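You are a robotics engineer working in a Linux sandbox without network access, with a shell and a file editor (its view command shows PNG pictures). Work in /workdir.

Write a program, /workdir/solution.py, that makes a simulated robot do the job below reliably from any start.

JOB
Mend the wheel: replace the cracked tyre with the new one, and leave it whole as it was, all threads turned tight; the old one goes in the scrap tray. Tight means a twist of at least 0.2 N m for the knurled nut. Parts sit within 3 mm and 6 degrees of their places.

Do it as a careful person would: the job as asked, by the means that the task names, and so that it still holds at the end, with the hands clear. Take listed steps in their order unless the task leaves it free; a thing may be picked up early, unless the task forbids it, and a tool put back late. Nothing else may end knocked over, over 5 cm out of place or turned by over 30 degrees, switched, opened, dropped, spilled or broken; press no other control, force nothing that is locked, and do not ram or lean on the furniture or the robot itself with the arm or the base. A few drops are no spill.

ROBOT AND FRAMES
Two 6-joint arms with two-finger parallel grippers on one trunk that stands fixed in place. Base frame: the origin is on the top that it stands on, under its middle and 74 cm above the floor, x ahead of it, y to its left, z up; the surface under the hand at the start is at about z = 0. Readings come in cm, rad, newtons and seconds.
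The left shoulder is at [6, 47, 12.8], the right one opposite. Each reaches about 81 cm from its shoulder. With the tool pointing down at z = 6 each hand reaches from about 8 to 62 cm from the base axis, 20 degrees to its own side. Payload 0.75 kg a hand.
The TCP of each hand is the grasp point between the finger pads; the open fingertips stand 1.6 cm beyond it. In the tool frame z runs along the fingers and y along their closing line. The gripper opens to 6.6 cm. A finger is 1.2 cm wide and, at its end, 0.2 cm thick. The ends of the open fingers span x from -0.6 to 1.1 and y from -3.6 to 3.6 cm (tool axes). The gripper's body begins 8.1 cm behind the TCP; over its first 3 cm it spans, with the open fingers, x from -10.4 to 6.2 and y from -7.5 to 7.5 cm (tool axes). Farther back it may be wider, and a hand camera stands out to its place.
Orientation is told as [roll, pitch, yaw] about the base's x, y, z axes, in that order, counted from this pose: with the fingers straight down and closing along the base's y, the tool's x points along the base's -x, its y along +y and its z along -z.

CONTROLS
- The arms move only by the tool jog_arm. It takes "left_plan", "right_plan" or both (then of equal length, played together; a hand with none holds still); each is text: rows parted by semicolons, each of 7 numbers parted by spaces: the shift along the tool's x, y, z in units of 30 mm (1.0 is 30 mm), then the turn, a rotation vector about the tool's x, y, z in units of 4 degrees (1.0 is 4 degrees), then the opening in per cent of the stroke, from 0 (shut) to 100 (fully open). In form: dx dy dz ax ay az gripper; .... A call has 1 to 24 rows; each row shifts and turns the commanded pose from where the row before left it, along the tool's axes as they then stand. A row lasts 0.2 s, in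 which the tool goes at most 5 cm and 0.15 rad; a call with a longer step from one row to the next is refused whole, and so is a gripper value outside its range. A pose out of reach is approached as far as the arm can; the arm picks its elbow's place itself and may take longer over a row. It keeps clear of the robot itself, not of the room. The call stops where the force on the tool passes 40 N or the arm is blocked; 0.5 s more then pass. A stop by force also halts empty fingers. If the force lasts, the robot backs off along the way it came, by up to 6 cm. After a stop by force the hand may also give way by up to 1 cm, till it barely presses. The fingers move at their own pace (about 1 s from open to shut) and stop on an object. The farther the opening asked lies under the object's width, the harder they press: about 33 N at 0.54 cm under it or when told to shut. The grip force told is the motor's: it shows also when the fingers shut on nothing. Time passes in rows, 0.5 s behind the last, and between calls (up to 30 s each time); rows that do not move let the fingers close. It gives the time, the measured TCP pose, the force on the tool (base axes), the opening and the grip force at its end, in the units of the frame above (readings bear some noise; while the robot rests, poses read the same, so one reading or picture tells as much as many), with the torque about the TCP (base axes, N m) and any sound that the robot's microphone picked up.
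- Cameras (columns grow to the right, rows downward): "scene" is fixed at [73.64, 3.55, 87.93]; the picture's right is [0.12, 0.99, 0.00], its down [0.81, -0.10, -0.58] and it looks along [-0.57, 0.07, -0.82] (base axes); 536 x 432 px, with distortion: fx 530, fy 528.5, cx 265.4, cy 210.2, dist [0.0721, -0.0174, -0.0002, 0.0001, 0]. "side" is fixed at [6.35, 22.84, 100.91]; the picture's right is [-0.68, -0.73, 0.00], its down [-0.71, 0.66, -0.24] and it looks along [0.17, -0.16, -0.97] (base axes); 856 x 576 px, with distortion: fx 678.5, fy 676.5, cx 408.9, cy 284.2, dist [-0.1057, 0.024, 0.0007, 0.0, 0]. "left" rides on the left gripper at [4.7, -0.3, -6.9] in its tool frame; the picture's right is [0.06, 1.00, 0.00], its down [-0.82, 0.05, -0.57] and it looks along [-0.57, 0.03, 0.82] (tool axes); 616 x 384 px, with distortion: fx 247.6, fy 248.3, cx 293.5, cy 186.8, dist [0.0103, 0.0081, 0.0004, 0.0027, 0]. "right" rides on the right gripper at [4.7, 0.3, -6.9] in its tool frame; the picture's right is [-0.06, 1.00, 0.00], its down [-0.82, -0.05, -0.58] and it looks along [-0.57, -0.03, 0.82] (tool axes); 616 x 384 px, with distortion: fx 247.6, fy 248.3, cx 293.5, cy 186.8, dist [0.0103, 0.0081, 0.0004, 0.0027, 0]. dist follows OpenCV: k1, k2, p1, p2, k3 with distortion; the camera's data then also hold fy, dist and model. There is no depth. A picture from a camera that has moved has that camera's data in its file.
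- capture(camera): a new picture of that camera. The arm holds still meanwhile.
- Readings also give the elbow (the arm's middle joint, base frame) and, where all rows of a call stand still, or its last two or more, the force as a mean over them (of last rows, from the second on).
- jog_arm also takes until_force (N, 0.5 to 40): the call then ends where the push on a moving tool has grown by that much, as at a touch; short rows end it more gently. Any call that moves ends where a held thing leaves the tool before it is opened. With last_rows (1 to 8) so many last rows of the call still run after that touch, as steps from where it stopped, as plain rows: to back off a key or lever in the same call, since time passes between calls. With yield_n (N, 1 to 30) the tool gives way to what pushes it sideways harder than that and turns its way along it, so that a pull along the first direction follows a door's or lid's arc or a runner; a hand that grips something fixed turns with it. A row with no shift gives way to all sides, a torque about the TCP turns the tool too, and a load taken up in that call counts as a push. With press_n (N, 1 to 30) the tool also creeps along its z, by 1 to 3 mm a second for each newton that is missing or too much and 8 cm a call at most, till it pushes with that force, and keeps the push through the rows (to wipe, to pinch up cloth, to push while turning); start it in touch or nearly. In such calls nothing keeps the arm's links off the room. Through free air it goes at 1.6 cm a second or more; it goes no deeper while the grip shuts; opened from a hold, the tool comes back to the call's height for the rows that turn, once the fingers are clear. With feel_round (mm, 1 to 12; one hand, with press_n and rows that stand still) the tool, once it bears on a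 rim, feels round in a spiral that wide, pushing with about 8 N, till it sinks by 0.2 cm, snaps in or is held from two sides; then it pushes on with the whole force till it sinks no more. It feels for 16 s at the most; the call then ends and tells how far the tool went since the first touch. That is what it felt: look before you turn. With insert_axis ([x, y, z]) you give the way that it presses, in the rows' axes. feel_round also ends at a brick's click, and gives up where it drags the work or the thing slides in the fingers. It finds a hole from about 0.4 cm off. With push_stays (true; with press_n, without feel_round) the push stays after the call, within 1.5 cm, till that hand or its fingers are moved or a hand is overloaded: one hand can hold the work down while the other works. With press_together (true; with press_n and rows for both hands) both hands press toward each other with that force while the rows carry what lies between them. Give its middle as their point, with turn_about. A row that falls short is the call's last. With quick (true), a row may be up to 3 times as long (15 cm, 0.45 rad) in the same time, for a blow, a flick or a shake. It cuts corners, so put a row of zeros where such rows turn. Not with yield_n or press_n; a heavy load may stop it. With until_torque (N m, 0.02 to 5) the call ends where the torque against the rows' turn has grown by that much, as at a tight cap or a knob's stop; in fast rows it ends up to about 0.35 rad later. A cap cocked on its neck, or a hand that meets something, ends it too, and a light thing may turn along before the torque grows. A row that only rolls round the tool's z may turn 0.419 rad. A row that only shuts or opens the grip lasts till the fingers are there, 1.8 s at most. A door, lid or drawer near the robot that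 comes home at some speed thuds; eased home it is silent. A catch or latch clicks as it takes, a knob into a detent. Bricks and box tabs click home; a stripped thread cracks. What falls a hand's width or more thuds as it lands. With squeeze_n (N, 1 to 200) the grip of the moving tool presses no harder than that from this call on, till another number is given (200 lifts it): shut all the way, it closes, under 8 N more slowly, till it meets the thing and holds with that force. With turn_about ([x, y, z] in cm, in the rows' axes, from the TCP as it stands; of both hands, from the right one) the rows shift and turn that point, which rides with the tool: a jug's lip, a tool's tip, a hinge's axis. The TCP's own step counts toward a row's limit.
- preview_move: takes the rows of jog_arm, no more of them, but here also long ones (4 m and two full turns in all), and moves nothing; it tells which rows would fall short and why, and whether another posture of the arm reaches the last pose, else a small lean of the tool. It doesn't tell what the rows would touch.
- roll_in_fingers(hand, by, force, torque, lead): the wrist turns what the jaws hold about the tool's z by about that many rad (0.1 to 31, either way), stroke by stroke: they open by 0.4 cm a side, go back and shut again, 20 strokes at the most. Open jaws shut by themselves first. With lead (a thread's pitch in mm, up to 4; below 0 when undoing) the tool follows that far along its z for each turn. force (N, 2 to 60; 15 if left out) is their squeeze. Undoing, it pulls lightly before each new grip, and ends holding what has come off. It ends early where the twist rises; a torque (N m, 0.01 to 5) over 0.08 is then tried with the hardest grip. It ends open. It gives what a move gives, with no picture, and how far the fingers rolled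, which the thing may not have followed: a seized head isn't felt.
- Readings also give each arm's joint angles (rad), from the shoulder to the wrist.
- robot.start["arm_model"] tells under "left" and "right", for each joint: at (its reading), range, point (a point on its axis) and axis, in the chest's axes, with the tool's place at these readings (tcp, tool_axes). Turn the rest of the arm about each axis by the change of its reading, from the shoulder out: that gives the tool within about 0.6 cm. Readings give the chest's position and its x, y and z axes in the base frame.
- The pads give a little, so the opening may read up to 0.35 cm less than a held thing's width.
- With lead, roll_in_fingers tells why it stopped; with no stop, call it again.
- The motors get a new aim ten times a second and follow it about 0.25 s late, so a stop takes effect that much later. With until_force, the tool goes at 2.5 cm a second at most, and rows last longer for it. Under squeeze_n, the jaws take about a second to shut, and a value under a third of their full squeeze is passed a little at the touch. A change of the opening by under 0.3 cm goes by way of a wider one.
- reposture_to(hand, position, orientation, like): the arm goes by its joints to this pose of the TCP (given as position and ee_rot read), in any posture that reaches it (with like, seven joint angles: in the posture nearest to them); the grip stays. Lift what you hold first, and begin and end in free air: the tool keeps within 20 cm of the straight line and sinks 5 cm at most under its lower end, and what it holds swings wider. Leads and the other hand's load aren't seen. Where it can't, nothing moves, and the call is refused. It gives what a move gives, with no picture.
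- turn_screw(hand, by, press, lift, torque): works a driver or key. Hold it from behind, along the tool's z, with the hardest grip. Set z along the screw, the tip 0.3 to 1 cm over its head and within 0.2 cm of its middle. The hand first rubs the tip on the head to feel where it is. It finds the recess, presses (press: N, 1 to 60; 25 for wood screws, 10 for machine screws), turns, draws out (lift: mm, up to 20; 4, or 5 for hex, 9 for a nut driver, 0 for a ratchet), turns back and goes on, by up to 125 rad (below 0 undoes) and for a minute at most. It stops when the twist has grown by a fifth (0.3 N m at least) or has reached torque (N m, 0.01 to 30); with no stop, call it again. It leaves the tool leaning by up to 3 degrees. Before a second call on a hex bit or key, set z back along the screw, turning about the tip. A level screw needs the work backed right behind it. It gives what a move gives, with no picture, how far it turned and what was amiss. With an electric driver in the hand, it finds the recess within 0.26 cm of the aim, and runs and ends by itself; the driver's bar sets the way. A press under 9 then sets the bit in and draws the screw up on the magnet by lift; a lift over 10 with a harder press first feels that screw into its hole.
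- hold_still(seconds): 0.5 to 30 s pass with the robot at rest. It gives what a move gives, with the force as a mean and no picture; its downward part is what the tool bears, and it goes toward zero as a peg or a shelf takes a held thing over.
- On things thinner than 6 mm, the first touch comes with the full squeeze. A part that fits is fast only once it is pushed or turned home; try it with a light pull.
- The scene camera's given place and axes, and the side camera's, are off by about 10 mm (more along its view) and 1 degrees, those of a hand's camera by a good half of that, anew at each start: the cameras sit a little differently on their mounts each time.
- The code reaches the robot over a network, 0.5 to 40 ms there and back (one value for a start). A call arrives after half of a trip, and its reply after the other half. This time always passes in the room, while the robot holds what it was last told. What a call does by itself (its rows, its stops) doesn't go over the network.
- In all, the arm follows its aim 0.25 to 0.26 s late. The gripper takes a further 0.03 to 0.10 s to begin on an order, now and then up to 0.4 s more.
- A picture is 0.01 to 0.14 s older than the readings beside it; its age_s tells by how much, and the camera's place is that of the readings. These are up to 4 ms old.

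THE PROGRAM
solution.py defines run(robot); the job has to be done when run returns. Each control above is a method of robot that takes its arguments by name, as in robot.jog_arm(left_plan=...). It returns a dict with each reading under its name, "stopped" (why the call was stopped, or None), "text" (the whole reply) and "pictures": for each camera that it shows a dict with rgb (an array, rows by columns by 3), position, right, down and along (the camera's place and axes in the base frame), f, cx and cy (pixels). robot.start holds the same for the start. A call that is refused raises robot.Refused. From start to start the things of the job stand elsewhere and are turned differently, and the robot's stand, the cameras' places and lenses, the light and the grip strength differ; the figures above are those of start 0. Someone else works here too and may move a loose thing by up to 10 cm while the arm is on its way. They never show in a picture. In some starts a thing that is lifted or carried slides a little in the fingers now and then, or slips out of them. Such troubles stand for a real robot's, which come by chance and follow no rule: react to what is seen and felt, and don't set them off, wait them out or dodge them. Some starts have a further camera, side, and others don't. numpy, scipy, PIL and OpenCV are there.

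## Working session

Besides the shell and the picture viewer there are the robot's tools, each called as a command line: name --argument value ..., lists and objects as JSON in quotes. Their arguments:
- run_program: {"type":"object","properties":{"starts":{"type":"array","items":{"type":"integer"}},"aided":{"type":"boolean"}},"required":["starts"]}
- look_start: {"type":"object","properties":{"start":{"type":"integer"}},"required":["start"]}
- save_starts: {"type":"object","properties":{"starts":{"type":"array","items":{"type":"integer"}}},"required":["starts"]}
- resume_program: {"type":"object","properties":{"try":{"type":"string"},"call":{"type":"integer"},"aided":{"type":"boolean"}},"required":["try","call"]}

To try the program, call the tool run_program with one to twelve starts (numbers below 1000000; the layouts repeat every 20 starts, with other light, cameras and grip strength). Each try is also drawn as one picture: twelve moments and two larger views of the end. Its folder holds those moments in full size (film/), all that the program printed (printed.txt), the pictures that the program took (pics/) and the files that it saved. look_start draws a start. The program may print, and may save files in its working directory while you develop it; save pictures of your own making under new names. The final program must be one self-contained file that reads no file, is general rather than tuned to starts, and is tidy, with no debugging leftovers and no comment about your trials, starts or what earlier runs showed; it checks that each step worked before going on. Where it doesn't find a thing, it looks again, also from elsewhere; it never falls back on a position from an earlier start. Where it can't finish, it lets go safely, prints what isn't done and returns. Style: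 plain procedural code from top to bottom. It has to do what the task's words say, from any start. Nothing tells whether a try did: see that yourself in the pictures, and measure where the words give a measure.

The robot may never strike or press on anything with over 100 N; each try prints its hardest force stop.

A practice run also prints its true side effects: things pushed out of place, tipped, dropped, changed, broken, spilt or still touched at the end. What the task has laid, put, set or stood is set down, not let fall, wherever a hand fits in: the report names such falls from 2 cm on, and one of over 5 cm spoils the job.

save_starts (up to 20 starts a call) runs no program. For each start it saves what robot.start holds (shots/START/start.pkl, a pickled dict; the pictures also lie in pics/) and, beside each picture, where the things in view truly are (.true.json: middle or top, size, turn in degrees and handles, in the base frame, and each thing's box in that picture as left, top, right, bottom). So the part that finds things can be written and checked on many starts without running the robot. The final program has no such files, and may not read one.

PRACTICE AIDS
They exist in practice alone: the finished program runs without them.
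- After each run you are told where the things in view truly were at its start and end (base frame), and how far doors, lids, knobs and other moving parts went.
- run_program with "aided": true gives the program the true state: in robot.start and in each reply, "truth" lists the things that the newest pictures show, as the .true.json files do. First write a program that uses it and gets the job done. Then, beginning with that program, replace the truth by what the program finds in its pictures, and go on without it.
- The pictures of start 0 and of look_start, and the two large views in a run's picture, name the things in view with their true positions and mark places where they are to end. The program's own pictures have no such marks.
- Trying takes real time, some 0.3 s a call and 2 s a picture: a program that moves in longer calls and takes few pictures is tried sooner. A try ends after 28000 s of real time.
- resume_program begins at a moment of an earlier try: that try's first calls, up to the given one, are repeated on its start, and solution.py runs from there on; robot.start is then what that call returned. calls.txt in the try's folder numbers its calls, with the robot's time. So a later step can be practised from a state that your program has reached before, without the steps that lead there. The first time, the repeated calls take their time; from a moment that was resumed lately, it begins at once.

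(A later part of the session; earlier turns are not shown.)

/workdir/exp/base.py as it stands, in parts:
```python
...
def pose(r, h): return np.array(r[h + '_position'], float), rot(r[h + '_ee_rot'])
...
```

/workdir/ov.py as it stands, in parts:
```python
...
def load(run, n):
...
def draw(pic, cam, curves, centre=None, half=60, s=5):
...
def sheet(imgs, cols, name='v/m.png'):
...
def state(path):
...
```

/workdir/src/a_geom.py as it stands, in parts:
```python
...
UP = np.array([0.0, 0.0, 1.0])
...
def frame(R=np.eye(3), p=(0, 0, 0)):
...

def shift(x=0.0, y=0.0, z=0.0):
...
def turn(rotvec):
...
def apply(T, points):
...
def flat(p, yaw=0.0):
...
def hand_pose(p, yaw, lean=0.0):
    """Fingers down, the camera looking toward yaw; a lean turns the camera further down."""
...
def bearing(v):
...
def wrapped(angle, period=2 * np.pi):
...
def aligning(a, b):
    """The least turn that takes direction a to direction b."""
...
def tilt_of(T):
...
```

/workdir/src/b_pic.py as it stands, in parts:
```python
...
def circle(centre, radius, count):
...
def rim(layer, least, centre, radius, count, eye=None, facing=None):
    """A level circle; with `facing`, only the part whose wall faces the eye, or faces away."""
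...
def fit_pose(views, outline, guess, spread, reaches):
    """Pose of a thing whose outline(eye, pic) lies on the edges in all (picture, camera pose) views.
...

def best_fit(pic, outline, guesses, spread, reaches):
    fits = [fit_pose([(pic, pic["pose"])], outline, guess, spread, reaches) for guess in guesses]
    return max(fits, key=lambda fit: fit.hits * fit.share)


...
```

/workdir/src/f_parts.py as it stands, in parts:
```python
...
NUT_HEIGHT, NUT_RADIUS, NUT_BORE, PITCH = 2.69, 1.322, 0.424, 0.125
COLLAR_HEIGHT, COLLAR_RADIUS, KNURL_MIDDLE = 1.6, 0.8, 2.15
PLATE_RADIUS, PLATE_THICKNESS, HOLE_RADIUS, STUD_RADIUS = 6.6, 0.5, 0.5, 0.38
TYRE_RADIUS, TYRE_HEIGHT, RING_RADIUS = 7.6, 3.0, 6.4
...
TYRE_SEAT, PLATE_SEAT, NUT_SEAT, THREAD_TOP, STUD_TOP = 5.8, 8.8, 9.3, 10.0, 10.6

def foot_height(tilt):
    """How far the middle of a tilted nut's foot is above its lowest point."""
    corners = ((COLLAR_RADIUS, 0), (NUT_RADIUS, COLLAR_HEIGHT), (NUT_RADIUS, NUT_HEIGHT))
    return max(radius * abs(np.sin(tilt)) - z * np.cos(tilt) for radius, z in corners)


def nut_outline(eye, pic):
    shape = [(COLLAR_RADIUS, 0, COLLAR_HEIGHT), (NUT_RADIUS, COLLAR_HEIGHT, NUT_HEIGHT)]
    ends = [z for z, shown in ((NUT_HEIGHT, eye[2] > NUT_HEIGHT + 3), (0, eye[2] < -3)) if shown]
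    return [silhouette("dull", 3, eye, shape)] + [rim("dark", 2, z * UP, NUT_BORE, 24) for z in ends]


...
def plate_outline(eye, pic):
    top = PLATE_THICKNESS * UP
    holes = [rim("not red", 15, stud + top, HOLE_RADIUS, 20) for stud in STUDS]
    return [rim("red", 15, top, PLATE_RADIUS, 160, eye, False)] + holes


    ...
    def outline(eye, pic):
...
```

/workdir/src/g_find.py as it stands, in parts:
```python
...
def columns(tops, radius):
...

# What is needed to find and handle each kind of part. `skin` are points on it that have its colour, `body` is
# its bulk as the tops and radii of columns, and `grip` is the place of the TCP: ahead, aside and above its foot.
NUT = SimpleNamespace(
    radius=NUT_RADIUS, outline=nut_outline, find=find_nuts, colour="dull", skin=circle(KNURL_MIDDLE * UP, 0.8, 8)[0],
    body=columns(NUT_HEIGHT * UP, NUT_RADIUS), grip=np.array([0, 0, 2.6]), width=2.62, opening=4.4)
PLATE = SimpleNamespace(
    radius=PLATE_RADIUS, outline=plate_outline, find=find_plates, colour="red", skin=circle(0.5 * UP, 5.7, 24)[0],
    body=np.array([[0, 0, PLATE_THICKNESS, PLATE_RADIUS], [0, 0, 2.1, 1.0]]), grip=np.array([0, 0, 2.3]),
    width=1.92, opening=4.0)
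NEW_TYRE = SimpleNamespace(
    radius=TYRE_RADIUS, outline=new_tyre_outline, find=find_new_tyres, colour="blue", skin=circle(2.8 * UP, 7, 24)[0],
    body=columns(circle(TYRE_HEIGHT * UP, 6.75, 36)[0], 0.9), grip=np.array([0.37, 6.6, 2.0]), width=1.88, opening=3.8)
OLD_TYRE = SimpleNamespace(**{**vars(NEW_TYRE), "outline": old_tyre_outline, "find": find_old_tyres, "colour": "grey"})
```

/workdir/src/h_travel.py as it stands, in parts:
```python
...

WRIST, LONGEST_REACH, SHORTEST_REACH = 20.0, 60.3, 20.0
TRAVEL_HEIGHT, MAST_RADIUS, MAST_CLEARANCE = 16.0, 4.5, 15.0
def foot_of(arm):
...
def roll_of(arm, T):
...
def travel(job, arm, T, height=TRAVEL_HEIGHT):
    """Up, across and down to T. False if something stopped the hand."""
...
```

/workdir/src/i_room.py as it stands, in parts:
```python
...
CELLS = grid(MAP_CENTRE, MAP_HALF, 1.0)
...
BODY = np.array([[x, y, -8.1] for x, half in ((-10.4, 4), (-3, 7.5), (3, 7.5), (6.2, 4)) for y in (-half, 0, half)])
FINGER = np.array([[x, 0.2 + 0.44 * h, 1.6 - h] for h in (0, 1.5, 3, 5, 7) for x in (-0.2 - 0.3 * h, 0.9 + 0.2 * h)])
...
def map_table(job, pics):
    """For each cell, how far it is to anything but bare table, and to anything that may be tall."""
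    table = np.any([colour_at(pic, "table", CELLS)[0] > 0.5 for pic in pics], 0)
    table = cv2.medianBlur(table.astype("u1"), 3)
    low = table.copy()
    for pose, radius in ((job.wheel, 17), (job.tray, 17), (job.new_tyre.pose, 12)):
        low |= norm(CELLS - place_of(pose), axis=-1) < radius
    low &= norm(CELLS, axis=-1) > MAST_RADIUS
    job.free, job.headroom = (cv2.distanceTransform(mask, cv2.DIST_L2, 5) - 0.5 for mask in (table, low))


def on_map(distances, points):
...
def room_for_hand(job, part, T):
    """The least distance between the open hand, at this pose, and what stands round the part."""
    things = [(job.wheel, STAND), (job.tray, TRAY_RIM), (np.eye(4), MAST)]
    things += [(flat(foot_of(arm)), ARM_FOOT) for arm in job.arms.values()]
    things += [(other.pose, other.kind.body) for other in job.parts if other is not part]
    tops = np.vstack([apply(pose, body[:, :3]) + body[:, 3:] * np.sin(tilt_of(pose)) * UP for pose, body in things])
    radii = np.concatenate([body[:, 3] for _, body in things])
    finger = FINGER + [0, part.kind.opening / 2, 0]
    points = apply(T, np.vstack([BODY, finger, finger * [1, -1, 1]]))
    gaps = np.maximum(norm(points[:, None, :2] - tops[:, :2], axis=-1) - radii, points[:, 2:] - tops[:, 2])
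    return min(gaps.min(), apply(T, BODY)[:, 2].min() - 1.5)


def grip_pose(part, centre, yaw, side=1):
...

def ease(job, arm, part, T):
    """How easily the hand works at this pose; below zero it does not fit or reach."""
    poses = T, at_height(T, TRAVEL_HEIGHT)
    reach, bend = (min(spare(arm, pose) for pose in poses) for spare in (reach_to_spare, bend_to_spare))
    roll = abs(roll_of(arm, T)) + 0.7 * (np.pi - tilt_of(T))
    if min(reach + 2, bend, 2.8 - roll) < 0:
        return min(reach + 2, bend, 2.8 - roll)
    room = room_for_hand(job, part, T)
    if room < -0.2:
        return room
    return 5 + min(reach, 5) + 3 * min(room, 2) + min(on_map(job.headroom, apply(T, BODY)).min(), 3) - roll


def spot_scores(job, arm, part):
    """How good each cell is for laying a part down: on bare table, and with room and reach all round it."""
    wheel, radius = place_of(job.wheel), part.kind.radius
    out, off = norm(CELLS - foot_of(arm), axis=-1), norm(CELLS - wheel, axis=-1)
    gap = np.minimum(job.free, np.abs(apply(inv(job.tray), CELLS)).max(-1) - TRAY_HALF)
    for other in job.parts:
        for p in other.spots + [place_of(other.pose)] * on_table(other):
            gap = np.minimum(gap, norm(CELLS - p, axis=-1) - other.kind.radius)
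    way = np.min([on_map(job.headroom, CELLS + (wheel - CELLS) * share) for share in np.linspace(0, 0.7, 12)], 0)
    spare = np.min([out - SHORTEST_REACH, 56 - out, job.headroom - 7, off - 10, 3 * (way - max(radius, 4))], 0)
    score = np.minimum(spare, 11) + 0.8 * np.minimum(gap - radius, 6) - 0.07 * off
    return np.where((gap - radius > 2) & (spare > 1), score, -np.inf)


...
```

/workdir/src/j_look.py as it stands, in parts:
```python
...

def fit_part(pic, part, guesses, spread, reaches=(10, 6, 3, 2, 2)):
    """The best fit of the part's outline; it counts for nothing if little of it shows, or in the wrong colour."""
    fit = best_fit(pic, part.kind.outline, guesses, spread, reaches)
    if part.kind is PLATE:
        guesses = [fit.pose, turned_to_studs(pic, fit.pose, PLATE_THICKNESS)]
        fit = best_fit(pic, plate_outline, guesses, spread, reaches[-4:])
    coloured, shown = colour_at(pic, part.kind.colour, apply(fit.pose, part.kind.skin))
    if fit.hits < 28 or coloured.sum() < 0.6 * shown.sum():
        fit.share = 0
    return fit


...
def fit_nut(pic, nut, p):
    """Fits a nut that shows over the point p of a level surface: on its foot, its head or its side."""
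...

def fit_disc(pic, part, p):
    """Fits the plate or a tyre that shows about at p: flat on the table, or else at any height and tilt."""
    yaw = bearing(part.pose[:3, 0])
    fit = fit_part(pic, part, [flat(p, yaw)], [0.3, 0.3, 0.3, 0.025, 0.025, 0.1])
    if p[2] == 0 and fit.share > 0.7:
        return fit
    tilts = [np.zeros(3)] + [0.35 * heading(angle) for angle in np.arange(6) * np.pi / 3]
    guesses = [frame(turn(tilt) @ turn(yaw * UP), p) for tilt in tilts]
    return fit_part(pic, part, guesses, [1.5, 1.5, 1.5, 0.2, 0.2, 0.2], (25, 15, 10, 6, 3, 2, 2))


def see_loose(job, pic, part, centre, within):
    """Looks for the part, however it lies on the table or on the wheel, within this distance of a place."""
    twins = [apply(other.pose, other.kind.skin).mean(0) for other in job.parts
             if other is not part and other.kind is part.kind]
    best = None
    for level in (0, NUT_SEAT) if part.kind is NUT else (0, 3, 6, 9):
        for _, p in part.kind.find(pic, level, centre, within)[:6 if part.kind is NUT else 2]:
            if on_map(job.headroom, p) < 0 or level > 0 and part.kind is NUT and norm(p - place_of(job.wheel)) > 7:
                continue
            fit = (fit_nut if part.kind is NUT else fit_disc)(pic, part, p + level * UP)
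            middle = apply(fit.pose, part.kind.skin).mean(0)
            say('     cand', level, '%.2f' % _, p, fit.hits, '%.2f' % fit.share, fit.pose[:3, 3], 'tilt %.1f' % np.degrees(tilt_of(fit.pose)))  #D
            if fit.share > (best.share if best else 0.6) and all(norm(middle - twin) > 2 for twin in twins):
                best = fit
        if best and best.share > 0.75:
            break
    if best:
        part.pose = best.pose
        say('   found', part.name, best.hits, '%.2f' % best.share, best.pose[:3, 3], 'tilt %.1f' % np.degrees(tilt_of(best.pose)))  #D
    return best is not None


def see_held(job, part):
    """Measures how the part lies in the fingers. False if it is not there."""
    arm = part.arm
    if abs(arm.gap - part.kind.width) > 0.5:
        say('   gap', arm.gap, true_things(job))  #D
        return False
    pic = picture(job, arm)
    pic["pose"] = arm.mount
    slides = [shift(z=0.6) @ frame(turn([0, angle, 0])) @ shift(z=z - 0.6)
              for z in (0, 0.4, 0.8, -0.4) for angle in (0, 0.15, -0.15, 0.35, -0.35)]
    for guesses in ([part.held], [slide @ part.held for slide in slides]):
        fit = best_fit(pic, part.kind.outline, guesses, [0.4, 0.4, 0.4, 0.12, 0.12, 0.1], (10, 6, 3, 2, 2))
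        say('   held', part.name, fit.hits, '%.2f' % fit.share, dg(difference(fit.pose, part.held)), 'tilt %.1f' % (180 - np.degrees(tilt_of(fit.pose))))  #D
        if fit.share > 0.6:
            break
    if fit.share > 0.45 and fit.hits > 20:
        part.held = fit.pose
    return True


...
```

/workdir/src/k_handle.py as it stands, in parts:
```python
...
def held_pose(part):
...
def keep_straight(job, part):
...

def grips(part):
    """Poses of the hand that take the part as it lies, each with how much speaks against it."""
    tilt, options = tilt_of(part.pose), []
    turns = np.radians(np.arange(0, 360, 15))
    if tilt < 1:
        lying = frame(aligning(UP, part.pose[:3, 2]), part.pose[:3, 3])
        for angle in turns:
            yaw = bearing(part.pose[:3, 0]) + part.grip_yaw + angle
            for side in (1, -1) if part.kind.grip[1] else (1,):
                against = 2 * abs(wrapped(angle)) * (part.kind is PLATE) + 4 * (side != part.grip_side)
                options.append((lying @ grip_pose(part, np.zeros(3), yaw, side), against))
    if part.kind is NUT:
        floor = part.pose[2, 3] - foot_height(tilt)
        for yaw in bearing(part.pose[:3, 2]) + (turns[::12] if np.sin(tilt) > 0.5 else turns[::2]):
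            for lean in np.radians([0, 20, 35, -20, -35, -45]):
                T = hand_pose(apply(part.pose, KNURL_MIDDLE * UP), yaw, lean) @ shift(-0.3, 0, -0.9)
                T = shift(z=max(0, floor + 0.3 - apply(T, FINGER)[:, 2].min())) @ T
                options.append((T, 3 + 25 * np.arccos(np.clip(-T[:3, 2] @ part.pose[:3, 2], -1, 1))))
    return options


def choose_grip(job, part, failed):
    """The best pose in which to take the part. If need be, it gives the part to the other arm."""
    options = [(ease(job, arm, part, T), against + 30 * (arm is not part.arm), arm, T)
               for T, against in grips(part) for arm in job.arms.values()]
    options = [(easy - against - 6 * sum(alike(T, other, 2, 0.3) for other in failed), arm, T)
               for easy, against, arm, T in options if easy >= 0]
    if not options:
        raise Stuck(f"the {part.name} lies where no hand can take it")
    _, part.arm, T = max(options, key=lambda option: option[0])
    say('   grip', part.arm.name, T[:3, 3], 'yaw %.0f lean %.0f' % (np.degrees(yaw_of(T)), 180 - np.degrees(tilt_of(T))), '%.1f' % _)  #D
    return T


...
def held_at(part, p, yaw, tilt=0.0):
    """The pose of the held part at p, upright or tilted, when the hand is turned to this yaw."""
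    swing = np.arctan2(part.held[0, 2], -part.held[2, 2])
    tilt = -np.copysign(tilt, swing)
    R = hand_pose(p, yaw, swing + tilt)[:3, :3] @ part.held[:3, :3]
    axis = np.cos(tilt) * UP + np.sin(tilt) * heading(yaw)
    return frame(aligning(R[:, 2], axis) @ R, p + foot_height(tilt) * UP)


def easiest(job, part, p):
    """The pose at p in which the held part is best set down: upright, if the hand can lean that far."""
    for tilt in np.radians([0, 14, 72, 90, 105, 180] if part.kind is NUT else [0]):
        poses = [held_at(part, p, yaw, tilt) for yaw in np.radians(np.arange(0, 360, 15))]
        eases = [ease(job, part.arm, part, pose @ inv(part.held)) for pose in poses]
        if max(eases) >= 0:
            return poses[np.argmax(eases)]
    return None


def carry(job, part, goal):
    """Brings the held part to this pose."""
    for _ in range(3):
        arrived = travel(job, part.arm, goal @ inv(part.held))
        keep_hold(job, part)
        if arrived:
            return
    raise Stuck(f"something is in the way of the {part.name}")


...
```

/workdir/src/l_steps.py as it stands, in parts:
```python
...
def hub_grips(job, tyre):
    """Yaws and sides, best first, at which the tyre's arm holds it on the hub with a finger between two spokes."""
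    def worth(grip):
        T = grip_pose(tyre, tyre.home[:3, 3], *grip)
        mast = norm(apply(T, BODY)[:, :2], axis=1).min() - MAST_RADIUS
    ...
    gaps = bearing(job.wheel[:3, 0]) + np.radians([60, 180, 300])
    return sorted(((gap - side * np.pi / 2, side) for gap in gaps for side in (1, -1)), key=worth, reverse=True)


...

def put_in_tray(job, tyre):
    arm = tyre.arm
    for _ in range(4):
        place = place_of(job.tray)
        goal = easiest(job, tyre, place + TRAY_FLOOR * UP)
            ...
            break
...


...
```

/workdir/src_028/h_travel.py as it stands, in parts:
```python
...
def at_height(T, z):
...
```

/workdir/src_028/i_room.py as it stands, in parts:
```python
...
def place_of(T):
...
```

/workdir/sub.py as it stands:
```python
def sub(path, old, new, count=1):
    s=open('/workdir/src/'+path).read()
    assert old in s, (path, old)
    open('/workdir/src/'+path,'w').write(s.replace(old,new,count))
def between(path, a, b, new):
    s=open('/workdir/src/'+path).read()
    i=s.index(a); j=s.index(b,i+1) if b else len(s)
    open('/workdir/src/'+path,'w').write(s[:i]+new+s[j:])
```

View /workdir/v/m.png

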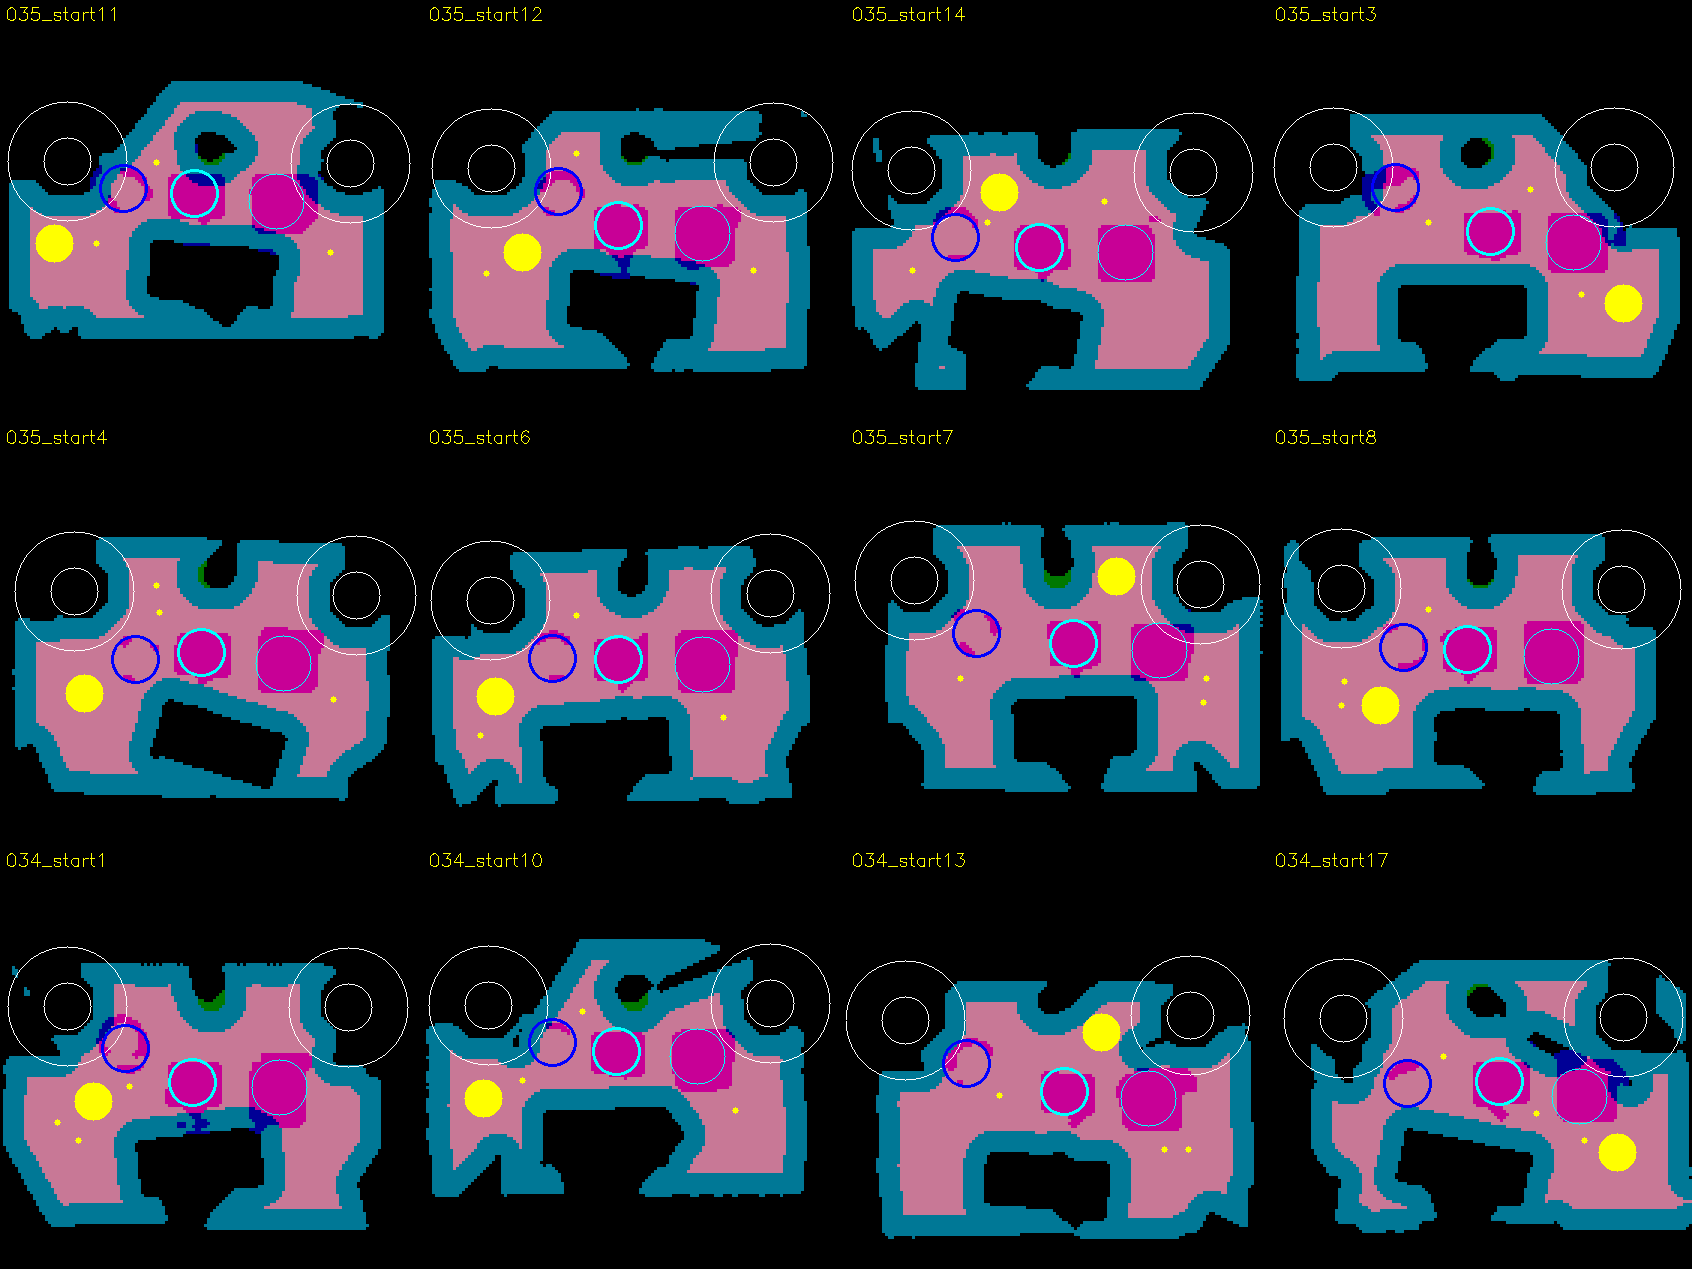

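```bash
cd /workdir && cp -r src src_035 && python3 - <<'EOF'
from sub import *
between('f_parts.py','def foot_height','def nut_outline','')
sub('f_parts.py','''    return [rim("red", 15, top, PLATE_RADIUS, 160, eye, False)] + holes
''','''    return [rim("red", 15, top, PLATE_RADIUS, 160, eye, False),
            rim("red", 15, 0 * UP, PLATE_RADIUS, 80, eye, True)] + holes
''')
between('g_find.py','# What is needed to find','OLD_TYRE = ','''# What is needed to find and handle each kind of part. `skin` are points on it that have its colour, `body` is
# its bulk as the tops and radii of columns, and `corners` are the radii and heights of the edges it can rest on.
# `grip` is the place of the TCP, and `pinch` that of the fingertips when they come aslant: ahead, aside and up.
NUT = SimpleNamespace(
    radius=NUT_RADIUS, outline=nut_outline, find=find_nuts, colour="dull",
    skin=circle(KNURL_MIDDLE * UP, 0.8, 8)[0], body=columns(NUT_HEIGHT * UP, NUT_RADIUS),
    corners=[(COLLAR_RADIUS, 0), (NUT_RADIUS, COLLAR_HEIGHT), (NUT_RADIUS, NUT_HEIGHT)],
    grip=np.array([0, 0, 2.6]), pinch=KNURL_MIDDLE * UP, width=2.62, opening=4.4)
PLATE = SimpleNamespace(
    radius=PLATE_RADIUS, outline=plate_outline, find=find_plates, colour="red",
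    skin=circle(0.5 * UP, 5.7, 24)[0], body=np.array([[0, 0, PLATE_THICKNESS, PLATE_RADIUS], [0, 0, 2.1, 1.0]]),
    corners=[(PLATE_RADIUS, 0)], grip=np.array([0, 0, 2.3]), pinch=1.35 * UP, width=1.92, opening=4.0)
NEW_TYRE = SimpleNamespace(
    radius=TYRE_RADIUS, outline=new_tyre_outline, find=find_new_tyres, colour="blue",
    skin=circle(2.8 * UP, 7, 24)[0], body=columns(circle(TYRE_HEIGHT * UP, 6.75, 36)[0], 0.9),
    corners=[(TYRE_RADIUS, 0.3), (RING_RADIUS, 0)], grip=np.array([0.37, 6.6, 2.0]), pinch=np.array([0, 6.6, 1.4]),
    width=1.88, opening=3.8)
''')
s=open('src/g_find.py').read()
s+='''

def foot_height(kind, tilt):
    """How far the middle of a tilted part's foot is above its lowest point."""
    return max(radius * abs(np.sin(tilt)) - z * np.cos(tilt) for radius, z in kind.corners)
'''
open('src/g_find.py','w').write(s)
sub('j_look.py','foot_height(tilt)','foot_height(NUT, tilt)')
between('j_look.py','def fit_disc','def see_held','''def fit_disc(pic, part, p):
    """Fits the plate or a tyre that shows about at p: flat on the table, or else at any height and tilt."""
    level = flat(p, bearing(part.pose[:3, 0]))
    fit = fit_part(pic, part, [level], [0.3, 0.3, 0.3, 0.025, 0.025, 0.1])
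    if p[2] == 0 and fit.share > 0.75:
        return fit
    tilts = np.vstack([np.zeros(3), circle(np.zeros(3), 0.4, 6)[0], circle(np.zeros(3), 0.95, 8)[0]])
    fits = [fit_part(pic, part, [frame(turn(tilt) @ level[:3, :3], p)], [2, 2, 2, 0.3, 0.3, 0.3],
                     (25, 15, 10, 6, 3, 2, 2)) for tilt in tilts]
    return max(fits, key=worth)


def candidates(job, pic, part, centre, within):
    """Fits of the part: where it was last known to be, then wherever the picture has something like it."""
    if norm(place_of(part.pose) - centre) < within:
        yield fit_part(pic, part, [part.pose], [0.5, 0.5, 0.5, 0.03, 0.03, 0.1])
    for level in (0, NUT_SEAT) if part.kind is NUT else (0, 3, 6, 9):
        for _, p in part.kind.find(pic, level, centre, within)[:6 if part.kind is NUT else 2]:
            if part.kind is not NUT and on_map(job.headroom, p) > 0:
                yield fit_disc(pic, part, p + level * UP)
            elif on_map(job.headroom, p) > 0 and (level == 0 or norm(p - place_of(job.wheel)) < 7):
                yield fit_nut(pic, part, p + level * UP)


def see_loose(job, pic, part, centre, within):
    """Looks for the part, however it lies on the table or on the wheel, within this distance of a place."""
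    twins = [middle_of(other, other.pose) for other in job.parts if other is not part and other.kind is part.kind]
    fits = []
    for fit in candidates(job, pic, part, centre, within):
        say('     cand', fit.hits, '%.2f' % fit.share, fit.pose[:3, 3], 'tilt %.1f' % np.degrees(tilt_of(fit.pose)))  #D
        if fit.share > 0.65 and all(norm(middle_of(part, fit.pose) - twin) > 2 for twin in twins):
            fits.append(fit)
            if fit.share > 0.82:
                break
    if fits:
        part.pose = max(fits, key=worth).pose
        best = max(fits, key=worth); say('   found', part.name, best.hits, '%.2f' % best.share, best.pose[:3, 3], 'tilt %.1f' % np.degrees(tilt_of(best.pose)))  #D
    return bool(fits)


''')
sub('j_look.py','def fit_part','''def middle_of(part, pose):
    return apply(pose, part.kind.skin).mean(0)


def fit_part''')
sub('b_pic.py','''def best_fit(pic, outline, guesses, spread, reaches):
    fits = [fit_pose([(pic, pic["pose"])], outline, guess, spread, reaches) for guess in guesses]
    return max(fits, key=lambda fit: fit.hits * fit.share)
''','''def worth(fit):
    return fit.hits * fit.share


def best_fit(pic, outline, guesses, spread, reaches):
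    return max((fit_pose([(pic, pic["pose"])], outline, guess, spread, reaches) for guess in guesses), key=worth)
''')
sub('l_steps.py','def worth(grip)','def comfort(grip)')
sub('l_steps.py','key=worth, reverse','key=comfort, reverse')
between('k_handle.py','def grips','def choose_grip','''def pinch_pose(p, yaw, lean, floor):
    """A leaning hand that pinches the point p with its fingertips, and keeps them above the floor."""
    T = hand_pose(p, yaw, lean) @ shift(-0.3, 0, -0.9)
    return shift(z=max(0, floor - apply(T, FINGER)[:, 2].min())) @ T


def grips(part):
    """Poses of the hand that take the part as it lies, each with how much speaks against it."""
    kind, tilt, options = part.kind, tilt_of(part.pose), []
    turns, leans = np.radians(np.arange(0, 360, 15)), np.radians([20, 35, -20, -35, -45])
    lying = frame(aligning(UP, part.pose[:3, 2]), part.pose[:3, 3])
    for angle in turns if tilt < (1 if kind is NUT else 1.5) else []:
        yaw = bearing(part.pose[:3, 0]) + part.grip_yaw + angle
        for side in (1, -1) if kind.grip[1] else (1,):
            against = 2 * abs(wrapped(angle)) * (kind is PLATE) + 4 * (side != part.grip_side)
            options.append((lying @ grip_pose(part, np.zeros(3), yaw, side), against))
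            pinch = turn(yaw * UP) @ (kind.pinch * [1, side, 1])
            options += [(lying @ pinch_pose(pinch, yaw, lean, kind.grip[2] - 1.6), 10 + 15 * abs(lean))
                        for lean in leans if kind is not NUT]
    if kind is NUT:
        floor = part.pose[2, 3] - foot_height(NUT, tilt) + 0.3
        for yaw in bearing(part.pose[:3, 2]) + (turns[::12] if np.sin(tilt) > 0.5 else turns[::2]):
            poses = [pinch_pose(apply(part.pose, NUT.pinch), yaw, lean, floor) for lean in [0, *leans]]
            options += [(T, 3 + 25 * np.arccos(np.clip(-T[:3, 2] @ part.pose[:3, 2], -1, 1))) for T in poses]
    return options


''')
sub('k_handle.py','foot_height(tilt) * UP','foot_height(part.kind, tilt) * UP')
sub('k_handle.py','if part.kind is NUT else [0]):','if part.kind is NUT else [0, 14]):')
sub('k_handle.py','''    """Brings the held part to this pose."""
    for _ in range(3):
        arrived = travel(job, part.arm, goal @ inv(part.held))''','''    """Brings the held part to this pose, the higher the lower a slant makes it hang."""
    hang = part.kind.radius * max(abs(np.sin(tilt_of(pose))) for pose in (part.held, held_pose(part)))
    for _ in range(3):
        arrived = travel(job, part.arm, goal @ inv(part.held), TRAVEL_HEIGHT + hang)''')
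sub('l_steps.py','''def put_in_tray(job, tyre):
    arm = tyre.arm
''','''def put_in_tray(job, tyre):
    arm = tyre.arm
    keep_straight(job, tyre)
''')
sub('i_room.py','''    low &= norm(CELLS, axis=-1) > MAST_RADIUS
''','''    span = max(abs(foot_of(arm)[1]) for arm in job.arms.values()) + 4
    low |= (CELLS[..., 0] > -5) & (CELLS[..., 0] < job.wheel[0, 3]) & (np.abs(CELLS[..., 1]) < span)
    low &= norm(CELLS, axis=-1) > MAST_RADIUS
''')
sub('i_room.py','''    return min(gaps.min(), apply(T, BODY)[:, 2].min() - 1.5)
''','''    if points[:, 2].min() < 0.1:
        return -1.0
    return min(gaps.min(), apply(T, BODY)[:, 2].min() - 1.5)
''')
between('i_room.py','def ease','def spot_scores','''def ease(job, arm, part, T):
    """How easily the hand works at this pose; below zero it does not fit or reach."""
    poses = T, at_height(T, TRAVEL_HEIGHT)
    reach, bend = (min(spare(arm, pose) for pose in poses) for spare in (reach_to_spare, bend_to_spare))
    roll = abs(roll_of(arm, T)) + 0.7 * (np.pi - tilt_of(T))
    tips, wrist = on_map(job.headroom, apply(T, [[0, 0, 0], -WRIST * UP]))
    if min(reach + 2, bend, 2.8 - roll, wrist - min(tips - 1, WRIST_ROOM)) < 0:
        return -1.0
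    room = room_for_hand(job, part, T)
    if room < -0.2:
        return room
    return 7 + min(reach, 5) + 3 * min(room, 2) + 2 * min(on_map(job.headroom, apply(T, BODY)).min(), 3) - roll


''')
sub('h_travel.py','WRIST, LONGEST_REACH, SHORTEST_REACH = 20.0, 60.3, 20.0','WRIST, WRIST_ROOM, LONGEST_REACH, SHORTEST_REACH = 20.0, 8.0, 60.3, 20.0')
EOF
./build.sh
cat > t15.py <<'EOF'
from ov import *
import glob,sys,time,re
verbose=len(sys.argv)>1
_say=say
def say(*a):
    if verbose: print(*a)
import ov; ov.say=say
ims=[]
cases=[('035_start4','drop194','plate',53,999),('035_start6','drop276','plate',18,999),('035_start7','drop468','plate',50,999),('035_start12','drop183','plate',64,215),('035_start14','drop379','new tyre',49,400),('035_start14','drop339','new tyre',47,352),('035_start7','drop232','cracked tyre',27,240),('035_start11','drop233','cracked tyre',21,241)]
for run,st,name,tilt,last in cases:
    n0=int(st[4:]); job=state(run+'/'+st); part=[p for p in job.parts if p.name==name][0]; p0=part.pose
    ns=[int(f[-8:-4]) for f in sorted(glob.glob('runs/%s/pk/*.pkl'%run))]; ns=[n for n in ns if n0<n<last][:4]
    for n in ns:
        pic=load(run,n); part.pose=p0; t=time.time()
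        ok=see_loose(job,pic,part,place_of(p0),30)
        print(run,n,name,tilt,ok,part.pose[:3,3],'%.1f'%np.degrees(tilt_of(part.pose)),'%.1fs'%(time.time()-t))
        E=part.kind.outline(apply(inv(part.pose),pic['pose'][:3,3]),pic)
        ims.append(draw(pic,pic['pose'],[(apply(part.pose,e.points),G) for e in E] if ok else [],None,65,1)[:280,100:520])
sheet(ims,5)
EOF
python3 t15.py
```

```text
035_start4 197 plate 53 True [ 29.389 -12.844   5.2  ] 53.2 4.6s
035_start4 199 plate 53 True [ 29.398 -12.891   5.155] 53.3 0.7s
035_start6 279 plate 18 True [ 15.431 -26.226   2.002] 18.6 0.7s
035_start7 471 plate 50 False [23.645  5.677 14.223] 0.7 3.1s
035_start7 473 plate 50 False [23.645  5.677 14.223] 0.7 4.4s
035_start7 476 plate 50 False [23.645  5.677 14.223] 0.7 0.1s
035_start7 478 plate 50 True [13.634 10.292  4.874] 49.7 0.7s
035_start12 186 plate 64 True [ 26.393 -13.565   5.892] 64.2 1.3s
035_start12 188 plate 64 True [ 26.46  -13.549   5.885] 64.5 2.0s
035_start12 190 plate 64 True [ 26.463 -13.518   5.882] 64.1 1.3s
035_start12 193 plate 64 True [ 26.432 -13.529   5.858] 64.0 2.0s
035_start14 382 new tyre 49 True [32.636 -9.142  6.488] 48.5 1.2s
035_start14 384 new tyre 49 True [32.717 -9.067  6.654] 48.8 1.0s
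035_start14 387 new tyre 49 True [32.65  -9.176  6.508] 48.2 0.8s
035_start14 389 new tyre 49 True [32.741 -9.097  6.627] 48.7 1.1s
035_start14 342 new tyre 47 True [ 31.287 -13.924   5.424] 47.0 1.1s
035_start14 344 new tyre 47 True [ 31.284 -13.878   5.527] 47.2 0.5s
035_start14 347 new tyre 47 False [31.886 -8.477 14.44 ] 0.6 0.7s
035_start14 349 new tyre 47 True [ 31.213 -13.976   5.534] 47.0 0.8s
035_start7 235 cracked tyre 27 True [26.346 15.573  3.481] 27.4 0.6s
035_start7 238 cracked tyre 27 True [26.338 15.608  3.447] 27.6 0.8s
035_start11 236 cracked tyre 21 True [16.826 12.992  2.605] 20.9 0.5s
035_start11 238 cracked tyre 21 True [17.159 11.341  3.204] 58.9 0.8s
```

```bash
cd /workdir && ls && wc -l src/*.py && cat build.sh && ./build.sh && wc -l solution.py
```

```text
__pycache__
a1.py
a2.py
a3.py
a4.py
a5.py
a6.py
a7.py
build.sh
ev.sh
exp
g0.npy
g1.npy
mont.py
mounts.pkl
ov.py
pics
runs
sh.sh
shots
solution.py
src
src_028
src_035
start0
sub.py
t1.py
t10.py
t11.py
t12.py
t13.py
t14.py
t15.py
t2.py
t3.py
t4.py
t5.py
t6.py
t7.py
t8.py
t9.py
tt.py
v
vis0.py
  102 src/a_geom.py
  175 src/b_pic.py
   49 src/c_fingers.py
   90 src/d_arm.py
   56 src/dbg.py
  122 src/e_move.py
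   62 src/f_parts.py
  111 src/g_find.py
   96 src/h_travel.py
   98 src/i_room.py
  210 src/j_look.py
  207 src/k_handle.py
  412 src/l_steps.py
 1790 total
#!/bin/bash
cat src/[a-y]_*.py src/dbg.py "$@" > solution.py; python3 -m py_compile solution.py; python3 -m pyflakes solution.py 2>/dev/null | grep -v "imported but unused"
```

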